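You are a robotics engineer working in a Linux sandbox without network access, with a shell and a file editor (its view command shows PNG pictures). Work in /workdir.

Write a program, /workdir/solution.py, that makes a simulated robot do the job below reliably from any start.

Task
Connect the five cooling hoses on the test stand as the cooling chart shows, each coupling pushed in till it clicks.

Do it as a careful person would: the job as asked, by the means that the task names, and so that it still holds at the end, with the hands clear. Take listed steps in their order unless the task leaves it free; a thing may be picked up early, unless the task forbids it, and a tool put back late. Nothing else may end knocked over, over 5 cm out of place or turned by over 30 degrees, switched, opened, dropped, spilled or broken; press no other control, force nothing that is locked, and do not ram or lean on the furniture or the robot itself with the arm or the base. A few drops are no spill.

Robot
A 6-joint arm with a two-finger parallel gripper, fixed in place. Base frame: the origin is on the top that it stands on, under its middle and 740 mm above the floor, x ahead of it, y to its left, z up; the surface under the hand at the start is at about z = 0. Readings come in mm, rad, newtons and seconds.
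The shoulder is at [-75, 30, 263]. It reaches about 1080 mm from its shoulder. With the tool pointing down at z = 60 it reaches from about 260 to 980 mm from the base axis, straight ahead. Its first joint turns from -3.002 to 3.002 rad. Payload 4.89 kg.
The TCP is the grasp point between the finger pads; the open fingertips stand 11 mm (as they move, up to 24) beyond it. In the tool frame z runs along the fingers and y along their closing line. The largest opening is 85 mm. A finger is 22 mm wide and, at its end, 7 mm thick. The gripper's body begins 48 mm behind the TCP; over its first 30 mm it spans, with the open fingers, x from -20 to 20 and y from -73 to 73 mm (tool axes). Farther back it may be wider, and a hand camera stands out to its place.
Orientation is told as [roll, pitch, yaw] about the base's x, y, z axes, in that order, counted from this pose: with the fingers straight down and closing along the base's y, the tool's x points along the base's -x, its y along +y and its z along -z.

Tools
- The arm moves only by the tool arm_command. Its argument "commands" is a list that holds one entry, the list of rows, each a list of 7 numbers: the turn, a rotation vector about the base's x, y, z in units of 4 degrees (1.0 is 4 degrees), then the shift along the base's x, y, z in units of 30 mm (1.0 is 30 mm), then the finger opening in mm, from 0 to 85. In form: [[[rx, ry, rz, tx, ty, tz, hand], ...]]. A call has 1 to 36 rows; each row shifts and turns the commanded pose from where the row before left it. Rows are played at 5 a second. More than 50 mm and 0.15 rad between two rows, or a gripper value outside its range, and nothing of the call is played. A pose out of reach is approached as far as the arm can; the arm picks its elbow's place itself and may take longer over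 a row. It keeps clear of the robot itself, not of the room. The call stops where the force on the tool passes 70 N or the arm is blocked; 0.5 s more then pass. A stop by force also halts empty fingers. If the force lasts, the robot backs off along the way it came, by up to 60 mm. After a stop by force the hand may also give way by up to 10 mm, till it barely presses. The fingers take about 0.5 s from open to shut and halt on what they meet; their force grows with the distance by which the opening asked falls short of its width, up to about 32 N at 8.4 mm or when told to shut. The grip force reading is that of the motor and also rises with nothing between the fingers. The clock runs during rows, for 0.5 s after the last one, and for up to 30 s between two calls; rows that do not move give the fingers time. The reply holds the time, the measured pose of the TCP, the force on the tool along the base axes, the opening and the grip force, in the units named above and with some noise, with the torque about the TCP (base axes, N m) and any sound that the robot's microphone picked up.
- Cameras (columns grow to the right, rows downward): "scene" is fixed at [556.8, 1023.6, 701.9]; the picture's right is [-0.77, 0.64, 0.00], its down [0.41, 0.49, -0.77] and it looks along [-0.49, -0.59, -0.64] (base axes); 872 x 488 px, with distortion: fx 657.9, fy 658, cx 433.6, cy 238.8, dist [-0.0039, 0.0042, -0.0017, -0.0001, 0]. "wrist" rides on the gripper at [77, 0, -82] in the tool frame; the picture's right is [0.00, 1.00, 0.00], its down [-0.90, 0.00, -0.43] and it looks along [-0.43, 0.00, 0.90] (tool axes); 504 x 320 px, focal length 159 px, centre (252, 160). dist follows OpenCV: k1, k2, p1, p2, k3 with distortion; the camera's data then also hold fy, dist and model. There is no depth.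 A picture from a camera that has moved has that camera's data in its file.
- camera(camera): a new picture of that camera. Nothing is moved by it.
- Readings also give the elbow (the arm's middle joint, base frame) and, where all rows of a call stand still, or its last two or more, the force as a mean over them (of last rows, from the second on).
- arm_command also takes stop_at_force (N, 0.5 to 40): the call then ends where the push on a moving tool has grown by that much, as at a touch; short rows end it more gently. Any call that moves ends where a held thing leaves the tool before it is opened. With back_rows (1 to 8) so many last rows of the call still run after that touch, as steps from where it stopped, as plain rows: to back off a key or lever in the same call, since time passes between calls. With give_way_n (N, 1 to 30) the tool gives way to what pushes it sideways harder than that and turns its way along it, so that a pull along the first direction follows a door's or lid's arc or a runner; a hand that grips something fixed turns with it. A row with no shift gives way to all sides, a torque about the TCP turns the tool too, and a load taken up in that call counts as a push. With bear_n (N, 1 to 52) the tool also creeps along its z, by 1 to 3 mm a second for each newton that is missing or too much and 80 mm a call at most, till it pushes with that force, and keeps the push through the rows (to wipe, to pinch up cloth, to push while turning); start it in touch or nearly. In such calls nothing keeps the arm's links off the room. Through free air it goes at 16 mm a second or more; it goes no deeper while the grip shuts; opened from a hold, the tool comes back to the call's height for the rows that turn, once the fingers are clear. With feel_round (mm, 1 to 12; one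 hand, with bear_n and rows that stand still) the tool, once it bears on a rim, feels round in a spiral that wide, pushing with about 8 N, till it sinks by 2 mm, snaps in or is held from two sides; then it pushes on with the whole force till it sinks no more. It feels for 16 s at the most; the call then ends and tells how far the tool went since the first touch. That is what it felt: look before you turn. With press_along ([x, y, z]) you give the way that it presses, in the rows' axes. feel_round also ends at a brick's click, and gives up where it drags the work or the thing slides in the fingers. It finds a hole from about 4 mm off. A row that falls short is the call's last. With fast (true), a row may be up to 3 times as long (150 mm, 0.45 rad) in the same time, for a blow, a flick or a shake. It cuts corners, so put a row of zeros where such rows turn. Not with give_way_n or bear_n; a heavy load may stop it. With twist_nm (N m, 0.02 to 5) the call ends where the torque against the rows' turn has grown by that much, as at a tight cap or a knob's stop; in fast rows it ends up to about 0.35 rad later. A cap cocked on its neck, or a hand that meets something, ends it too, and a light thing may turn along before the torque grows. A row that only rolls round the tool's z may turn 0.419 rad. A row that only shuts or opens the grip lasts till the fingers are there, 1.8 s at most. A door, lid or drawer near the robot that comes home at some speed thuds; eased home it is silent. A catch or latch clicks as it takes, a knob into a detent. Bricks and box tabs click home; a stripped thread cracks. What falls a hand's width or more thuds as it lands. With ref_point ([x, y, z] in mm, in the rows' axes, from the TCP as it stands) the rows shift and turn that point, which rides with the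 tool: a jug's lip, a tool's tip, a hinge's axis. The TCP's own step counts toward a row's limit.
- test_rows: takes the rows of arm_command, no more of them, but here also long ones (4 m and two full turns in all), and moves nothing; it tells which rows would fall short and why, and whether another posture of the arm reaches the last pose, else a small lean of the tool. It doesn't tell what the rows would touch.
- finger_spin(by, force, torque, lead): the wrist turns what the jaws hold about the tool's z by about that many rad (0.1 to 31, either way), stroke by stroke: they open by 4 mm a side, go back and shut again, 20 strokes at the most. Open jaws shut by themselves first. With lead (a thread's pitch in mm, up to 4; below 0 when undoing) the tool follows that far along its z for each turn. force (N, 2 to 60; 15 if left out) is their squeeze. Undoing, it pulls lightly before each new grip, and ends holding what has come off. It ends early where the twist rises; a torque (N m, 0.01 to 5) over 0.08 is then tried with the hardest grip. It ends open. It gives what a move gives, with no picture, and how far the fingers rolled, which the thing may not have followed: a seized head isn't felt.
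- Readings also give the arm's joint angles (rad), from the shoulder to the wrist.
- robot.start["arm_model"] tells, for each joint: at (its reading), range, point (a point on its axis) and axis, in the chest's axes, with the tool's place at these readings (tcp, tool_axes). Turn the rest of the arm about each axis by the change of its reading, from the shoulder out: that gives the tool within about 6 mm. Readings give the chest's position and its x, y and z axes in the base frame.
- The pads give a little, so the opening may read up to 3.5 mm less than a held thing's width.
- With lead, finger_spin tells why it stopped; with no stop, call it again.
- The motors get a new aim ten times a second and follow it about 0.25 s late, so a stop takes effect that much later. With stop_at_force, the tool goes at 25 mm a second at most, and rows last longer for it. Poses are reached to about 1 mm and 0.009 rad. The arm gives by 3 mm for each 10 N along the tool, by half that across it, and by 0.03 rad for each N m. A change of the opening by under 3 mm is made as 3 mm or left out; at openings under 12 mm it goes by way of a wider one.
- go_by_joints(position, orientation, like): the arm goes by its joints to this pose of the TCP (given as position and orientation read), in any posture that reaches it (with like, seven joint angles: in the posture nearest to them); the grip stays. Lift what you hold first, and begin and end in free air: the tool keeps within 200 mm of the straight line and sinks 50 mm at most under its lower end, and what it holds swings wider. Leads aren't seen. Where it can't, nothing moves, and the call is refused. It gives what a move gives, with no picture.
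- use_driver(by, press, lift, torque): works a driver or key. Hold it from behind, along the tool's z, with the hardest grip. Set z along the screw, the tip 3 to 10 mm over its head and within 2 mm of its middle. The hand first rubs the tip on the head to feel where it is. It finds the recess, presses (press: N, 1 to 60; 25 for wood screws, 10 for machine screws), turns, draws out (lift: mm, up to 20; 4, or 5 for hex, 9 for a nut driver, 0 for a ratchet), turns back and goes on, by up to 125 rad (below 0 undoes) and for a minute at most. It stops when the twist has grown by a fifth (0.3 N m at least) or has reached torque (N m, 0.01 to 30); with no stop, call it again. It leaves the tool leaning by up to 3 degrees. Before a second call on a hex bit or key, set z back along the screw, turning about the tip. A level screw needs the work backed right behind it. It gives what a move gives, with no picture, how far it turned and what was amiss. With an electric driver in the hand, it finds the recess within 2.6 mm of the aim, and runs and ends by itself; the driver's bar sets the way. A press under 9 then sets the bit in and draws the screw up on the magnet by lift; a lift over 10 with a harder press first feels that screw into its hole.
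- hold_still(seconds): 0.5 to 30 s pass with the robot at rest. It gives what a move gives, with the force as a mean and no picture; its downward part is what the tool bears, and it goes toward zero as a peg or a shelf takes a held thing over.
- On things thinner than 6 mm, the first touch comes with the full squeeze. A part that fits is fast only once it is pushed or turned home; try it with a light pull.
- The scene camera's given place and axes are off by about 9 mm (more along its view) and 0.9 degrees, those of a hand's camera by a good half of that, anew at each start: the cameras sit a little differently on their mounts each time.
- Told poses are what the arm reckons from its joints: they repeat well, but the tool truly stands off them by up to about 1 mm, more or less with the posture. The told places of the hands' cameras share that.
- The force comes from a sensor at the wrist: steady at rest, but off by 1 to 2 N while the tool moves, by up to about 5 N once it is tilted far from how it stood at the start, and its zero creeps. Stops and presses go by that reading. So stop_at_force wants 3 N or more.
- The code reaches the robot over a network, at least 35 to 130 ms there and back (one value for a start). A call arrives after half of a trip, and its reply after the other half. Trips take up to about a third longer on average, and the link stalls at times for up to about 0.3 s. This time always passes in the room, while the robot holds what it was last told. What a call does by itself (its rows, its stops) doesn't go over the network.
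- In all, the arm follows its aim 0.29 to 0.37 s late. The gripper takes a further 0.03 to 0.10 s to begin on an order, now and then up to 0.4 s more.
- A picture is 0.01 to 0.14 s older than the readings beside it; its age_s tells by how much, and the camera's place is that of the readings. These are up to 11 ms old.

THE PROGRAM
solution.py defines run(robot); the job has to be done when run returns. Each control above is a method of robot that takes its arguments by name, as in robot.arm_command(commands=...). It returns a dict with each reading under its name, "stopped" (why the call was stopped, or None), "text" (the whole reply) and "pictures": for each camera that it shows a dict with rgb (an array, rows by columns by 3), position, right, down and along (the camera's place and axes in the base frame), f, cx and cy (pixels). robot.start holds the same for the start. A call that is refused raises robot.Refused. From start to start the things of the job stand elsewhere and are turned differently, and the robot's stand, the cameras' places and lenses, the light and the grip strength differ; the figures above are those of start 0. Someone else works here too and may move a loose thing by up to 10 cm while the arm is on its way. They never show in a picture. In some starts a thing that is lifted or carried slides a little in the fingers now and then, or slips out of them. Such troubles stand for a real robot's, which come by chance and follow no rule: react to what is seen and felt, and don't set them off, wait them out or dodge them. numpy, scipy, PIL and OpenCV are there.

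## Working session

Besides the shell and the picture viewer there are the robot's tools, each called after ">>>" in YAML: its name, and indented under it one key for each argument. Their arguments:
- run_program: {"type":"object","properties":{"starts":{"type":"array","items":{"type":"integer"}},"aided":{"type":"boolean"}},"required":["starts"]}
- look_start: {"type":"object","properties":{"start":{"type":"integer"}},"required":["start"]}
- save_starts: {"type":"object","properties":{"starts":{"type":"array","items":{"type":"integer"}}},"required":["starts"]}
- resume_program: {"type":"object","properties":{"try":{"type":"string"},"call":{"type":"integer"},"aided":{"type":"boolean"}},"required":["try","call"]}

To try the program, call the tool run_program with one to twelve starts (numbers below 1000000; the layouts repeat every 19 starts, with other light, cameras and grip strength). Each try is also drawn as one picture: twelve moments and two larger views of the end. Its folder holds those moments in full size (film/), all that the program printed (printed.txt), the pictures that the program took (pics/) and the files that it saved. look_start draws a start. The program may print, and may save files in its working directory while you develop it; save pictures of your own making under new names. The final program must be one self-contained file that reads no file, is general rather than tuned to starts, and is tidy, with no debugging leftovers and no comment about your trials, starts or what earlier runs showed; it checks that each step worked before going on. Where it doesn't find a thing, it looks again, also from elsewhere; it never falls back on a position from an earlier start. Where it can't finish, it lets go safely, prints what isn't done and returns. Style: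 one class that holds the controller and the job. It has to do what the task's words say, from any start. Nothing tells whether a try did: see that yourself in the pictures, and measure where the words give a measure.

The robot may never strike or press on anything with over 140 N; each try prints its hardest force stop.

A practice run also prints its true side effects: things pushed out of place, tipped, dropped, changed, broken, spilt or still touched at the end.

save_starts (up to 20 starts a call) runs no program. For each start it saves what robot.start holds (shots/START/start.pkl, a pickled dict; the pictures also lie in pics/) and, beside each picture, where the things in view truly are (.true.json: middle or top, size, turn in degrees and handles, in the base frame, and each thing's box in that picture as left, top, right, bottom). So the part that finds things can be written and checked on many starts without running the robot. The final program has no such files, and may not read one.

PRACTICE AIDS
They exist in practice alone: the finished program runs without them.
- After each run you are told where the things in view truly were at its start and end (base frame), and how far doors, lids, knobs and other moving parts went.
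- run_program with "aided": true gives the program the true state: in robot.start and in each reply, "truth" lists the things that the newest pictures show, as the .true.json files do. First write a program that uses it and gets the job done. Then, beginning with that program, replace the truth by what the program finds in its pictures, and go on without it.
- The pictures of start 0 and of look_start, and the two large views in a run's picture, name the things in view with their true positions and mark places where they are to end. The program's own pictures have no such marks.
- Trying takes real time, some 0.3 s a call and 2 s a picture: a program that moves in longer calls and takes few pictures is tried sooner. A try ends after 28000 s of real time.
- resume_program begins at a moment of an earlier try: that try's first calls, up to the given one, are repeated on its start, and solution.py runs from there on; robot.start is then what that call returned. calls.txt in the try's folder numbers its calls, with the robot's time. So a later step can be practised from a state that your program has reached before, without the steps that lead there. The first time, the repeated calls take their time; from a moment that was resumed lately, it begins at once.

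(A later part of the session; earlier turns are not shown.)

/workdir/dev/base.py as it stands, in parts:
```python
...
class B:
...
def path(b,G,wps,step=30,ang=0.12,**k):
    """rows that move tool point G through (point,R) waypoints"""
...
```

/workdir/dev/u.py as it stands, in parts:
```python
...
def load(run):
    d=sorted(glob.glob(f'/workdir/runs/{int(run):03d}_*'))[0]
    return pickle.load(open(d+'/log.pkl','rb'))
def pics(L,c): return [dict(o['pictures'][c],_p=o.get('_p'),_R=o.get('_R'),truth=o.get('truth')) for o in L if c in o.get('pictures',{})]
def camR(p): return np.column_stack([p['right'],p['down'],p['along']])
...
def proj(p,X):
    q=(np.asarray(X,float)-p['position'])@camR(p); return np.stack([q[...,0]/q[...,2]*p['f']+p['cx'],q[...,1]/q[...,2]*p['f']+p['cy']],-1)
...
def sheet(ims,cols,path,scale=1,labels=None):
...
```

View /workdir/v/a.png

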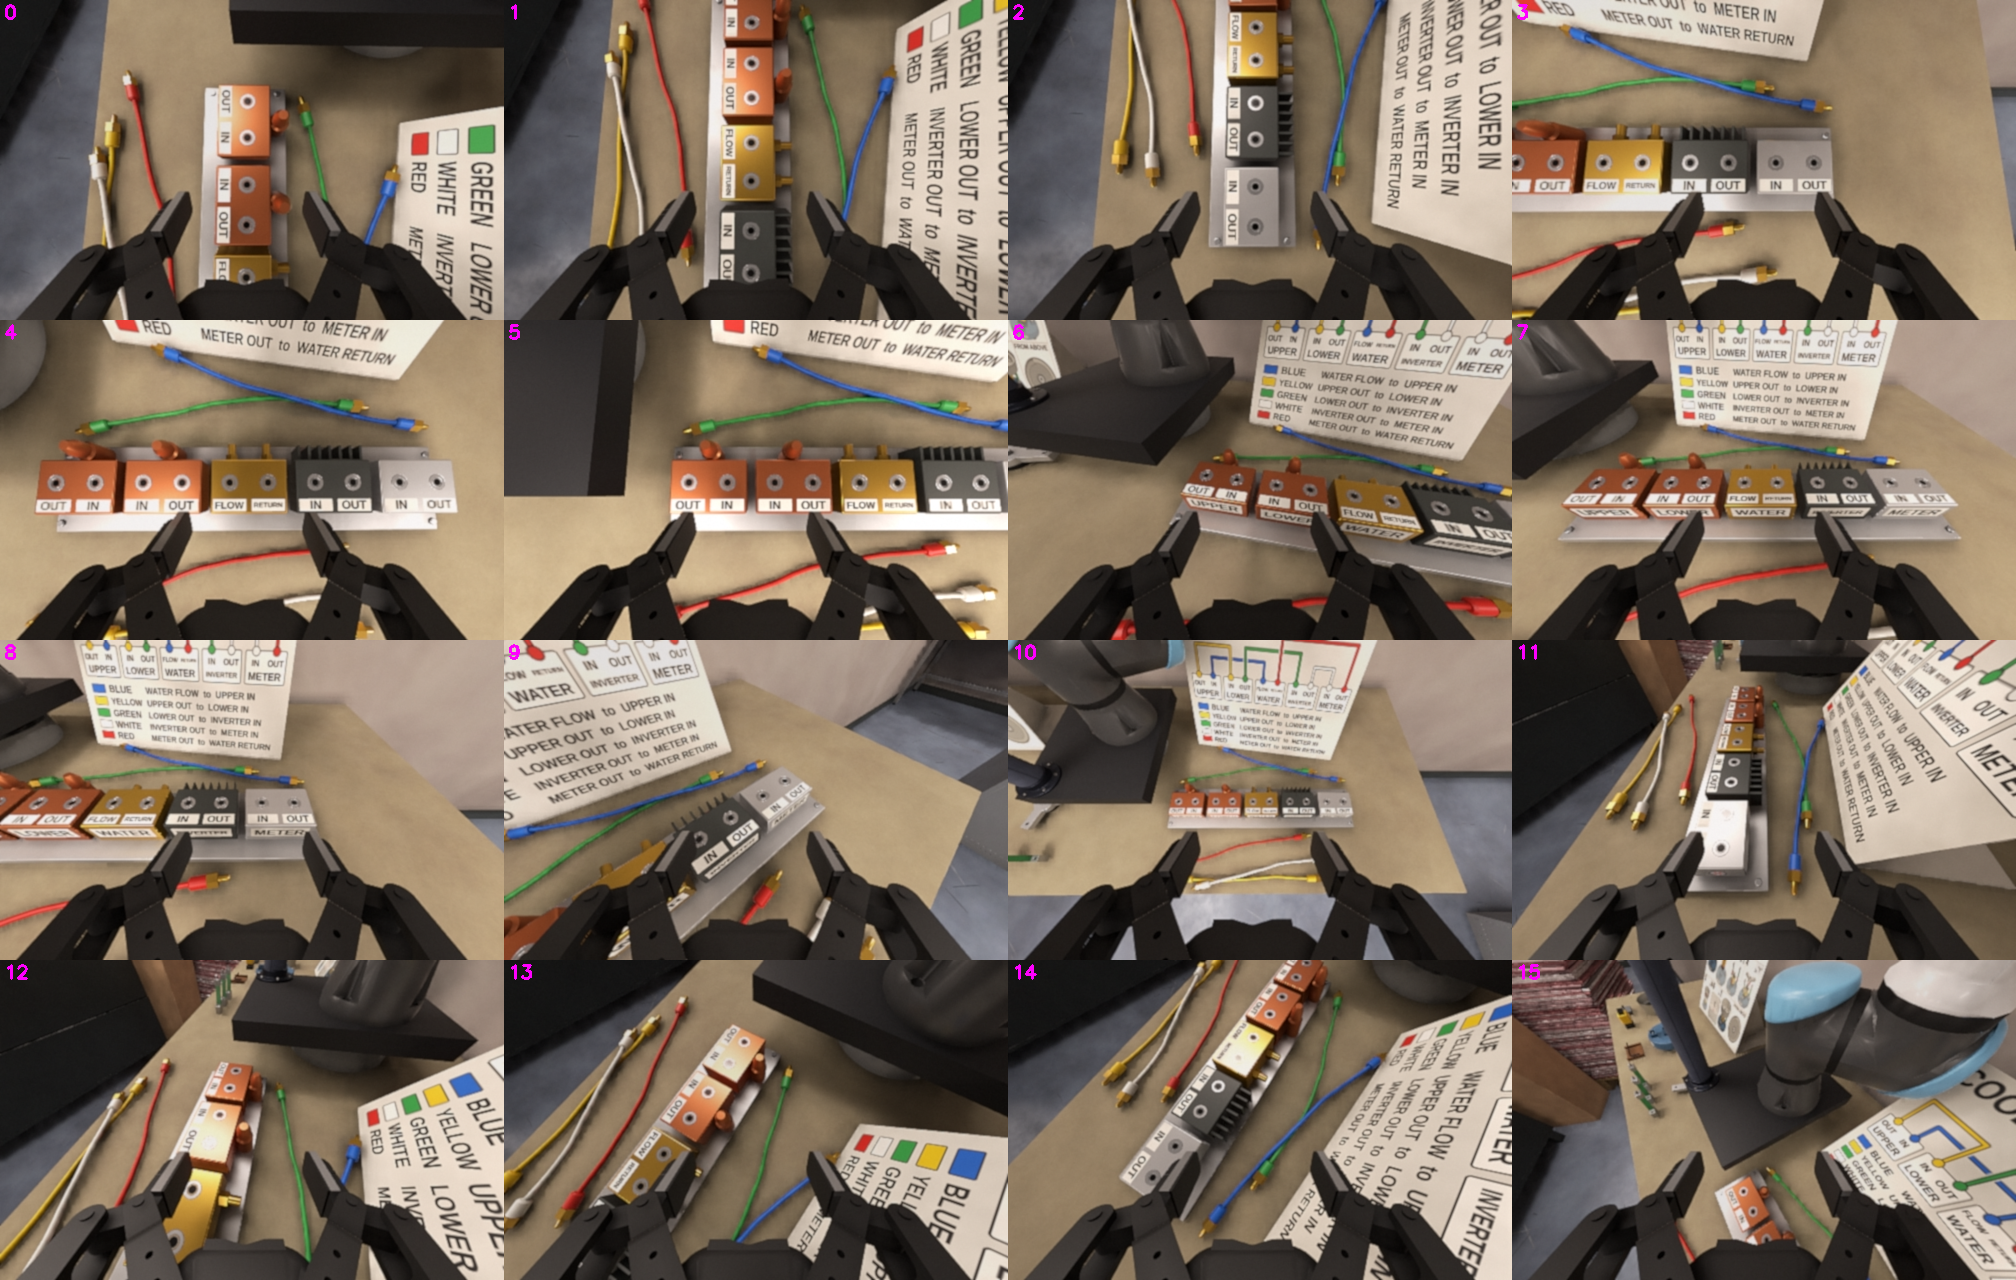

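View /workdir/v/b.png

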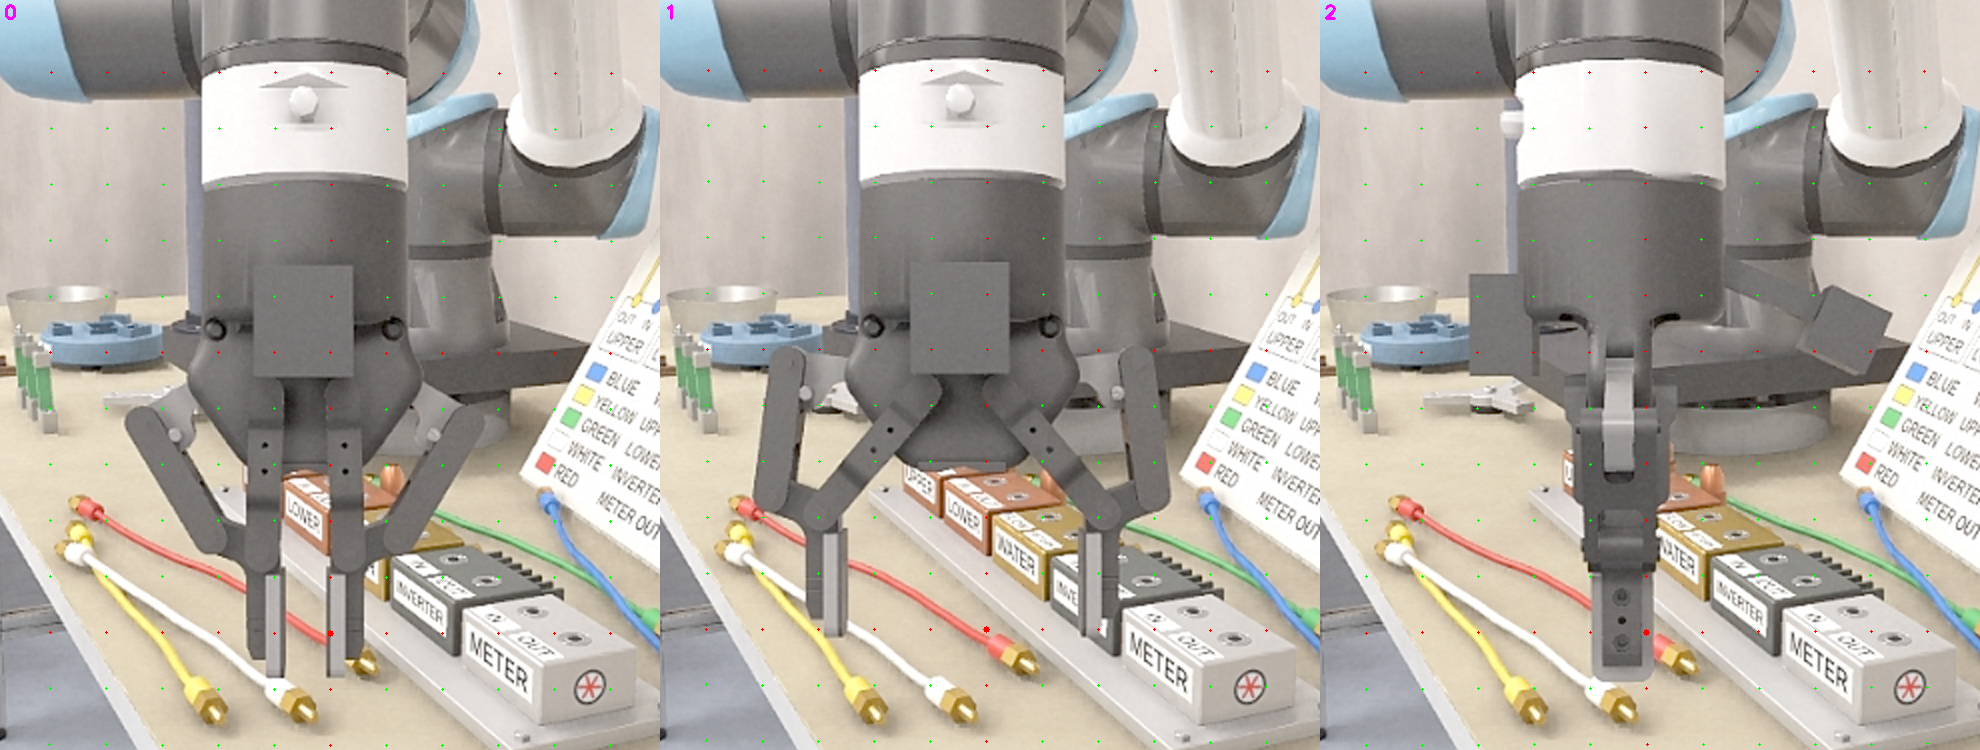

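```bash
cd /workdir && cat > dev/cal0.py <<'EOF'
import sys; sys.path.insert(0,'/workdir/dev')
from u import *
from scipy.optimize import least_squares
from scipy import ndimage as ni
np.set_printoptions(precision=2,suppress=True)
S=np.array([94*(i//2)+42*(i%2) for i in range(10)],float)
def fix(p,x):
    q=dict(p); R=camR(p); q['position']=p['position']+R@x[:3]; R=R@Rot.from_rotvec(x[3:6]).as_matrix()
    q['right'],q['down'],q['along']=R.T; q['f']=p['f']*(1+x[6]); q['cx']=p['cx']+x[7]; q['cy']=p['cy']+x[8]; return q
def ports(s): return np.column_stack([s[0]+np.cos(s[2])*S,s[1]+np.sin(s[2])*S,np.full(10,s[3])])
def det(p,c,rad):
    r=np.arange(-rad-12,rad+12.01,0.5); X=np.stack(np.broadcast_arrays(c[0]+r[None,:],c[1]+r[:,None],c[2]),-1)
    uv=proj(p,X).astype(np.float32)
    if uv.min()<0 or uv[...,0].max()>503 or uv[...,1].max()>319: return None
    g=cv2.remap(p['rgb'].min(2).astype(np.float32),uv[...,0],uv[...,1],cv2.INTER_CUBIC)
    k=np.arange(-8,8.01,.5); d=np.hypot(*np.meshgrid(k,k)); T=np.clip((d-3.5)/2,0,1).astype(np.float32)
    m=cv2.matchTemplate(g,T,cv2.TM_CCOEFF_NORMED,mask=(d<=8).astype(np.float32)); m=np.nan_to_num(m)
    m=cv2.resize(m,None,fx=5,fy=5,interpolation=cv2.INTER_CUBIC)
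    _,v,_,l=cv2.minMaxLoc(m); l=(np.array(l)-2)/5*0.5+r[0]+8
    return v,proj(p,c+np.r_[l,0])
def calib(P,s0,free=False):
    x=np.zeros(9); s=np.array(s0,float)
    for rad in (10,4,3):
        obs=[]
        for i,p in enumerate(P):
            q=fix(p,x)
            for k,c in enumerate(ports(s)):
                if np.linalg.norm(c-p['position'])>330: continue
                o=det(q,c,rad)
                if o and o[0]>0.7: obs.append((i,k,o[1]))
        def res(v):
            xx=np.r_[v[:6],v[10:13]] if free else np.r_[v[:6],0,-.5,-.5]
            Q=[fix(p,xx) for p in P]; C=ports(v[6:10]); return np.concatenate([proj(Q[i],C[k])-uv for i,k,uv in obs])
        r=least_squares(res,np.r_[x[:6],s,x[6:]],loss='soft_l1',f_scale=.5)
        x=np.r_[r.x[:6],r.x[10:13]] if free else np.r_[r.x[:6],0,-.5,-.5]; s=r.x[6:10]
        print(len(obs),x[:3],np.degrees(x[3:6]),x[6:]*[100,1,1],s,np.sqrt(np.mean(r.fun**2)),np.median(abs(r.fun)))
    e=r.fun.reshape(-1,2)
    for i in range(len(P)):
        m=[j for j,o in enumerate(obs) if o[0]==i]
        if m: print(i,len(m),e[m].mean(0),e[m].std(0))
    print([np.round(e[[j for j,o in enumerate(obs) if o[1]==k]].mean(0),2) for k in range(10)])
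    return x,s
if __name__=='__main__':
    P=pics(load(6),'wrist')[1:17]
    calib(P,[200,-200,0,46],True)
    x,s=calib(P,[200,-200,0,46])
    pickle.dump((x,s),open('/workdir/dev/c6.pkl','wb'))
EOF
python3 dev/cal0.py
```

```text
83 [ 2.82 -0.47 -5.6 ] [ 0.58  0.53 -0.1 ] [ 0.85 -0.05 -0.86] [ 200.68 -201.66    0.     45.22] 0.22439955349125343 0.12601246314203962
88 [ 2.89 -0.69 -5.13] [ 0.54  0.55 -0.09] [ 0.62  0.08 -0.98] [ 200.68 -201.67    0.     45.12] 0.21356366564474102 0.14969135034458247
88 [ 2.85 -0.66 -4.97] [ 0.53  0.55 -0.09] [ 0.54  0.03 -0.94] [ 200.7  -201.68    0.     45.11] 0.2158305964531097 0.15826799955298299
0 5 [-0.05  0.28] [0.11 0.23]
1 7 [-0.1  -0.03] [0.11 0.17]
2 6 [-0.03 -0.24] [0.16 0.2 ]
3 7 [-0.05 -0.02] [0.17 0.14]
4 10 [-0.05  0.07] [0.15 0.14]
5 8 [ 0.24 -0.04] [0.04 0.11]
6 6 [ 0.1 -0. ] [0.12 0.18]
7 7 [-0.1  -0.14] [0.17 0.13]
8 7 [-0.11 -0.05] [0.29 0.12]
9 2 [-0.12  0.03] [0.31 0.09]
11 5 [-0.16  0.25] [0.13 0.34]
12 5 [-0.05  0.03] [0.21 0.12]
13 6 [0.06 0.24] [0.11 0.14]
14 7 [ 0.26 -0.15] [0.17 0.19]
[array([-0.  ,  0.05]), array([0.  , 0.13]), array([0.09, 0.03]), array([0.04, 0.01]), array([-0.01,  0.05]), array([-0.01,  0.04]), array([ 0.02, -0.09]), array([-0.  , -0.07]), array([-0.15,  0.13]), array([ 0.02, -0.18])]
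83 [ 2.32 -0.44 -4.07] [ 0.46  0.53 -0.1 ] [ 0.  -0.5 -0.5] [ 200.69 -201.66    0.     45.25] 0.23059382387282865 0.11892429913568492
88 [ 2.25 -0.46 -4.01] [ 0.45  0.55 -0.09] [ 0.  -0.5 -0.5] [ 200.69 -201.68    0.     45.17] 0.2222893578688317 0.14944293954235377
88 [ 2.27 -0.48 -4.09] [ 0.45  0.54 -0.1 ] [ 0.  -0.5 -0.5] [ 200.68 -201.67    0.     45.24] 0.21610394032279842 0.14415483073443625
0 5 [-0.01  0.25] [0.09 0.19]
1 7 [-0.08 -0.07] [0.09 0.13]
2 6 [ 0.01 -0.25] [0.18 0.2 ]
3 7 [-0.02 -0.  ] [0.17 0.16]
4 10 [-0.01  0.07] [0.14 0.14]
5 8 [ 0.25 -0.02] [0.04 0.12]
6 6 [ 0.06 -0.02] [0.12 0.18]
7 7 [-0.16 -0.15] [0.2  0.14]
8 7 [-0.15 -0.07] [0.24 0.13]
9 2 [-0.14  0.01] [0.4  0.11]
11 5 [-0.18  0.26] [0.1  0.32]
12 5 [-0.11  0.1 ] [0.15 0.04]
13 6 [0.08 0.23] [0.13 0.17]
14 7 [ 0.21 -0.14] [0.23 0.21]
[array([-0.03,  0.09]), array([-0.04,  0.11]), array([0.09, 0.01]), array([ 0.02, -0.01]), array([-0.01,  0.02]), array([-0.03,  0.05]), array([ 0.01, -0.08]), array([ 0.04, -0.06]), array([-0.18,  0.13]), array([ 0.05, -0.18])]
```

```bash
cd /workdir && cat > dev/m1.py <<'EOF'
from cal0 import *
x,s=pickle.load(open('/workdir/dev/c6.pkl','rb'))
P=[fix(p,x) for p in pics(load(6),'wrist')[1:17]]
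def ortho(p,o,a,b,ra,rb,res,grid=10):
    A=np.arange(ra[0],ra[1],res);B=np.arange(rb[1],rb[0],-res)
    X=np.asarray(o,float)+A[None,:,None]*np.array(a,float)+B[:,None,None]*np.array(b,float)
    uv=proj(p,X).astype(np.float32); im=cv2.remap(p['rgb'],uv[...,0],uv[...,1],cv2.INTER_CUBIC)
    for i in range(int(np.ceil(ra[0]/grid))*grid,ra[1],grid):
        for j in range(int(np.ceil(rb[0]/grid))*grid,rb[1],grid):
            c=(int(round((i-ra[0])/res)),int(round((rb[1]-j)/res)))
            cv2.circle(im,c,1,(255,0,0) if i%(5*grid)==0 or j%(5*grid)==0 else (0,255,255),-1)
            if i%(5*grid)==0 and j%(5*grid)==0: cv2.putText(im,f'{i},{j}',c,0,.35,(255,0,255),1)
    return im
if __name__=='__main__':
  o=np.array([s[0],s[1],0])
  ims=[ortho(P[0],o+[0,0,45.5],[1,0,0],[0,1,0],(-60,180),(-75,75),.33),ortho(P[2],o+[0,0,45.5],[1,0,0],[0,1,0],(230,470),(-75,75),.33),
     ortho(P[0],o+[0,0,10],[1,0,0],[0,1,0],(-60,180),(-75,75),.33),ortho(P[2],o+[0,0,10],[1,0,0],[0,1,0],(230,470),(-75,75),.33),
     ortho(P[6],o+[0,36,0],[1,0,0],[0,0,1],(-60,180),(0,100),.33),ortho(P[7],o+[0,-32,0],[1,0,0],[0,0,1],(-60,180),(-20,80),.33)]
  sheet(ims,2,'/workdir/v/a.png')
  def T(*l): return tri([P[i] for i,_,_ in l],[(u-504*(i%4),v-320*(i//4)) for i,u,v in l])
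  print('plate top corner',T((0,230,15),(5,589,495),(6,618,426),(12,232,1012),(13,753,975)))
  print('plate low corner',T((0,233,43),(5,624,495),(6,654,465) if 0 else (5,624,495),(12,240,1040),(13,755,1003)))
  print('plate far top',T((12,477,1041),(10,1172,688),(6,1227,357)) if 0 else T((12,477,1041),(10,1172,688)))
  print('chart BL',T((0,400,122),(4,108,336),(5,712,337),(7,1679,428),(8,91,745),(12,360,1107),(13,859,1124)))
  print('chart BR',T((2,1373,222),(3,1809,60),(4,399,379),(7,1862,438),(8,283,759),(9,732,750),(11,1850,864)))
EOF
cd dev && python3 m1.py
```

```text
plate top corner [ 168.78 -232.85  132.15]
plate low corner [ 144.41 -213.85   62.63]
plate far top [153.32 125.43 101.16]
chart BL [208.59  10.91   3.48]
chart BR [628.71 -47.06   3.26]
```

View /workdir/v/a.png

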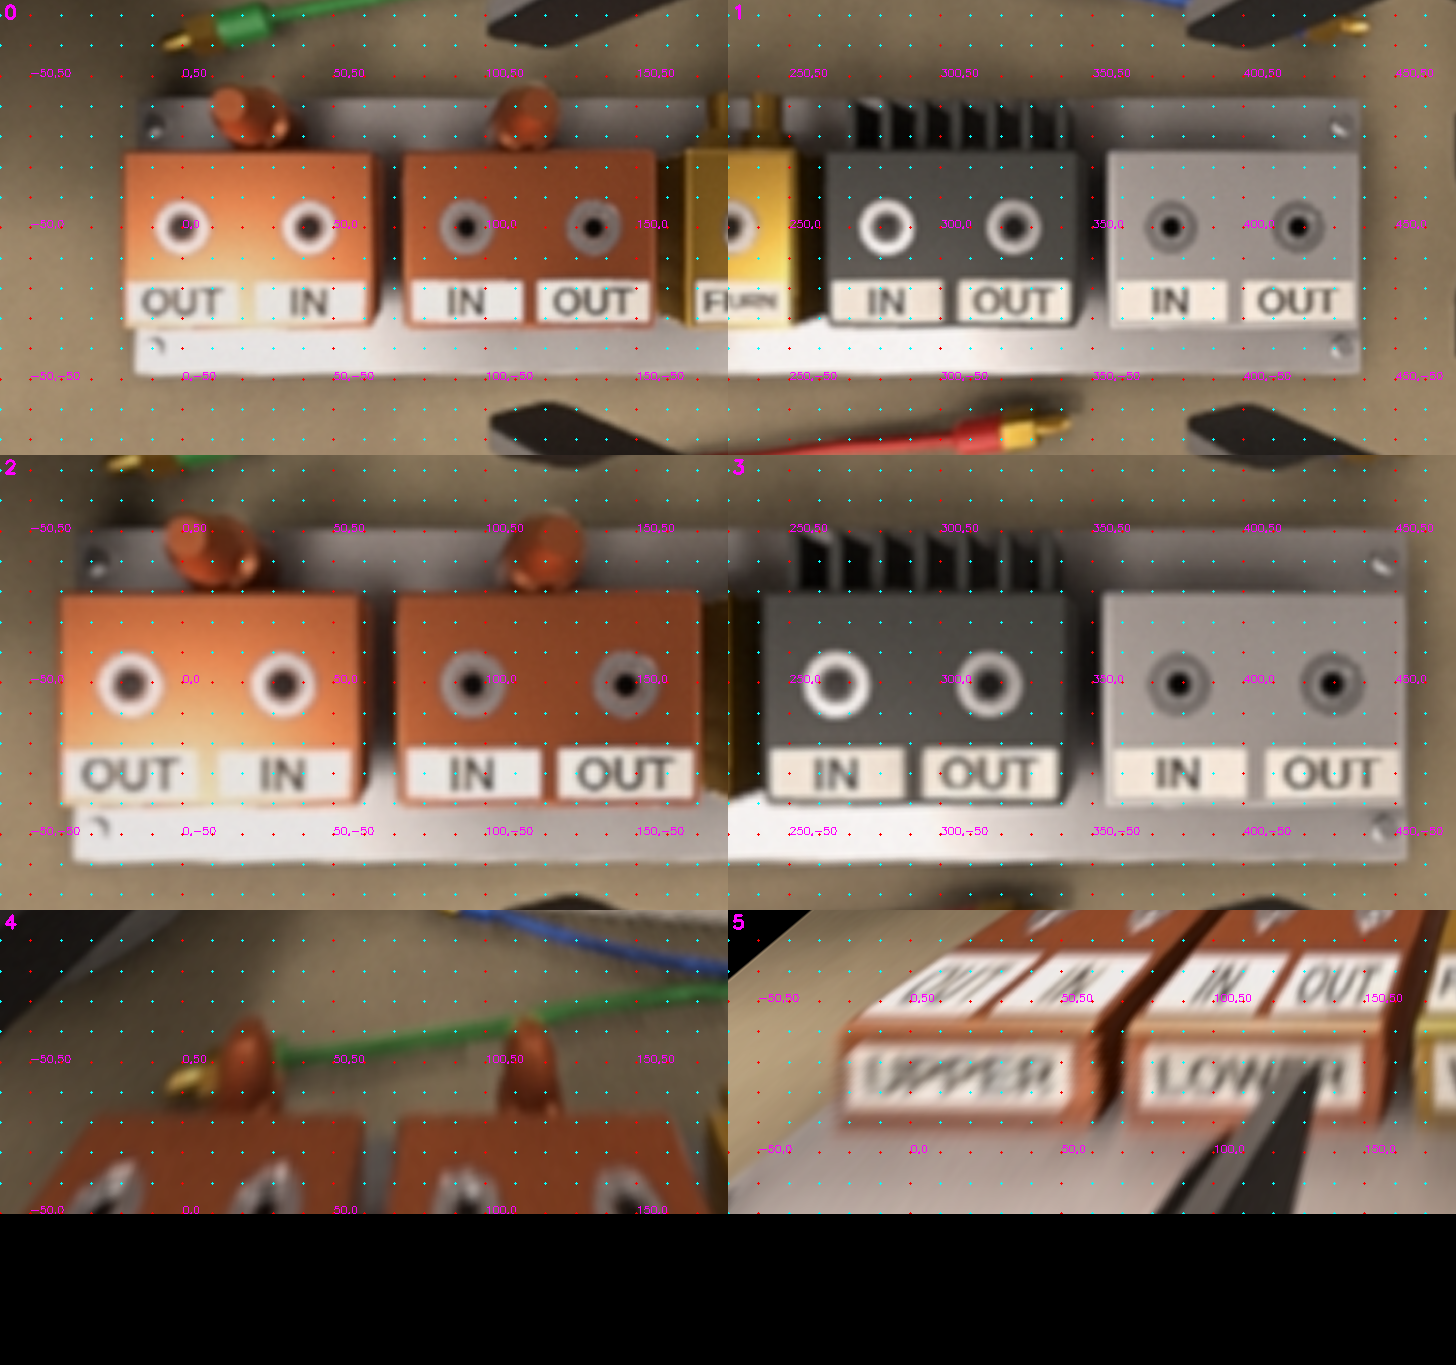

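```bash
cd /workdir/dev && cat > m2.py <<'EOF'
from cal0 import *
from m1 import ortho
P2=pics(load(2),'wrist'); P4=pics(load(4),'wrist'); P5=pics(load(5),'wrist')
x,s=calib(P2[1:7]+P4[1:4]+P5[8:10],[200,-200,0,46])
pickle.dump((x,s),open('c5.pkl','wb'))
A=[fix(p,x) for p in (P4[5],P4[-1],P5[10],P5[5])]
sheet([p['rgb'] for p in A],2,'../v/a.png',2)
pickle.dump(A,open('A.pkl','wb'))
EOF
python3 m2.py | head -3
```

```text
49 [-0.81 -4.17  7.28] [-0.33 -0.31  0.06] [ 0.  -0.5 -0.5] [ 200.6  -201.33   -0.     45.81] 0.24578892348167894 0.18512235462327453
45 [-1.09 -4.13  7.12] [-0.34 -0.21  0.04] [ 0.  -0.5 -0.5] [ 200.72 -201.51    0.     45.97] 0.24105067669641178 0.17432489965289477
45 [-1.19 -4.06  7.16] [-0.32 -0.19  0.05] [ 0.  -0.5 -0.5] [ 200.69 -201.48   -0.     45.94] 0.25407568933046004 0.18406968073659868
```

View /workdir/v/a.png

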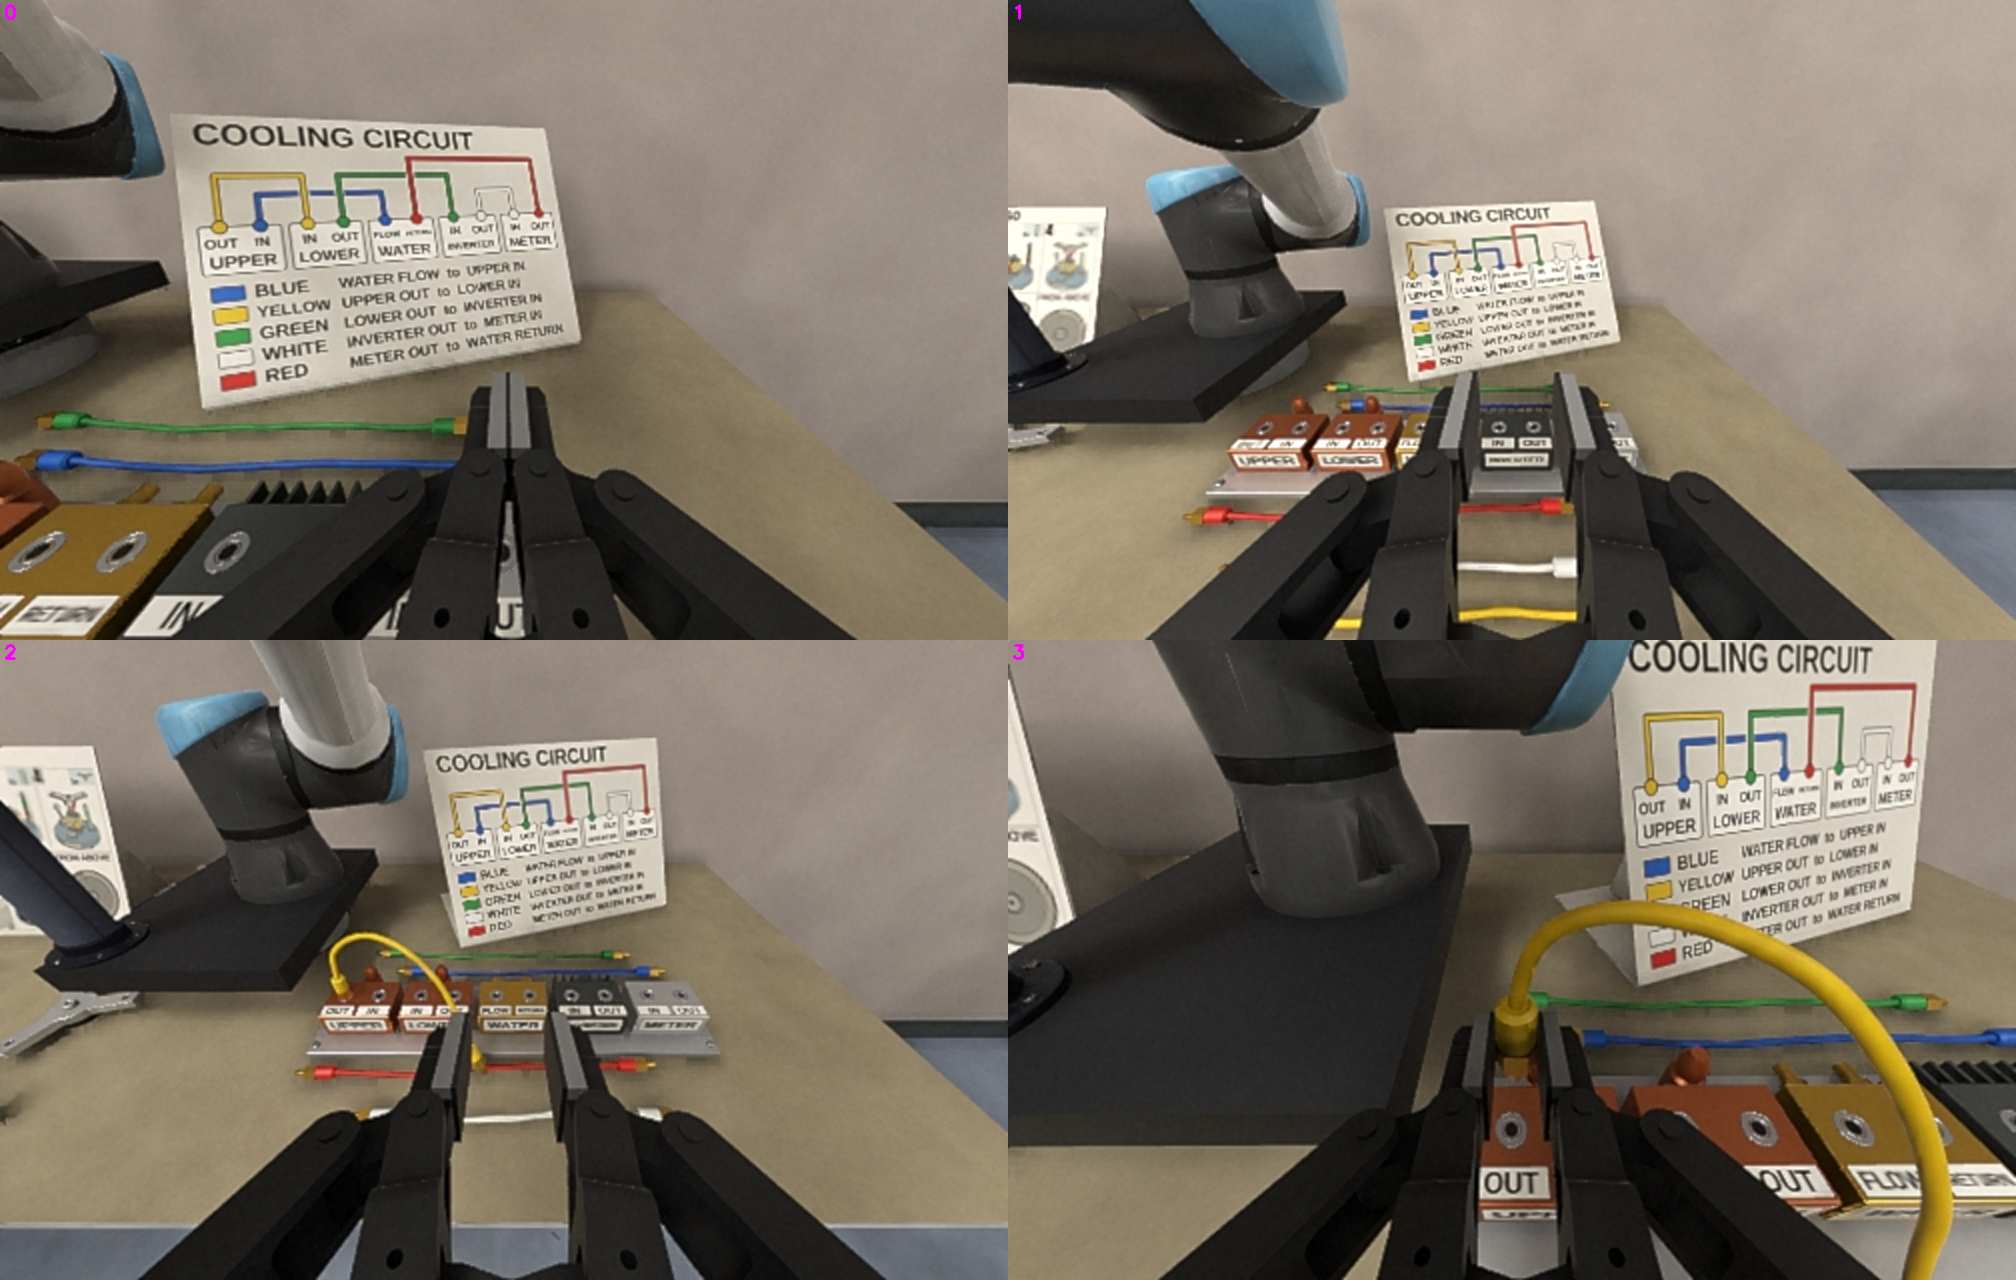

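```bash
cd /workdir/dev && cat > m3.py <<'EOF'
from cal0 import *
from m1 import ortho
A=pickle.load(open('A.pkl','rb'))
def f(i,u,v): return ((u-1008*(i%2))/2-.25,(v-640*(i//2))/2-.25)
def T(*l): return tri([A[i] for i,_,_ in l],[f(*k) for k in l])
TL=T((0,170,115),(1,1384,208),(2,424,751));TR=T((0,545,128),(1,1593,201),(2,657,738));BL=T((0,203,409),(1,1409,381),(2,460,947),(3,1637,985));BR=T((0,581,342),(1,1620,342),(2,665,905),(3,1911,910))
print(TL,TR,BL,BR,np.linalg.norm(BR-BL),np.linalg.norm(TL-BL),np.linalg.norm(TR-BR))
obs=[[(170,115),(545,128),(203,409),(581,342)],[(1384,208),(1593,201),(1409,381),(1620,342)],[(424,751),(657,738),(460,947),(665,905)]]
def C(v):
    a=np.array([np.cos(v[2]),np.sin(v[2]),0]);b=np.array([-a[1]*np.cos(v[3]),a[0]*np.cos(v[3]),np.sin(v[3])]);o=np.r_[v[:2],v[6]]
    return o,a,b,np.array([o-a*v[4]/2+b*v[5],o+a*v[4]/2+b*v[5],o-a*v[4]/2,o+a*v[4]/2])
r=least_squares(lambda v:np.concatenate([(proj(A[i],C(v)[3])-[f(i,*k) for k in obs[i]]).ravel() for i in range(3)]),[500,0,.3,1.1,420,297,3])
print(r.x,np.degrees(r.x[2:4]),abs(r.fun).max())
o,a,b,_=C(r.x)
sheet([ortho(A[0],o,a,b,(-230,230),(-10,320),.4)],1,'../v/a.png')
print('pole',onz(A[2],*f(2,100,940),100),onz(A[2],*f(2,148,932),100),onz(A[2],*f(2,35,970),100),onz(A[2],*f(2,278,970),100),onz(A[2],*f(2,377,850),100),onz(A[2],*f(2,290,990),70))
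print('table',onz(A[2],*f(2,705,865),0),onz(A[2],*f(2,900,1222),0),'wall',onz(A[2],*f(2,950,1036),-740), 'foot',onz(A[3],*f(3,1556,895),2))
EOF
python3 m3.py
```

```text
[279.68  87.16 264.54] [673.9  221.85 265.15] [325.28 -51.86   3.66] [723.26  81.9    3.58] 419.85359171356566 299.1064595103232 300.73266232663457
[524.27  14.     0.32   1.05 418.29 300.41   4.01] [18.59 60.13] 0.6085983146237766
pole [-100.71 -159.48  100.  ] [ -55.43 -142.73  100.  ] [-120.32 -214.01  100.  ] [ 149.19 -214.01  100.  ] [157.13 121.87 100.  ] [ 150.14 -215.88   70.  ]
table [896.02 275.05   0.  ] [ 728.74 -414.42    0.  ] wall [2204.97  298.18 -740.  ] foot [265.05 130.19   2.  ]
```

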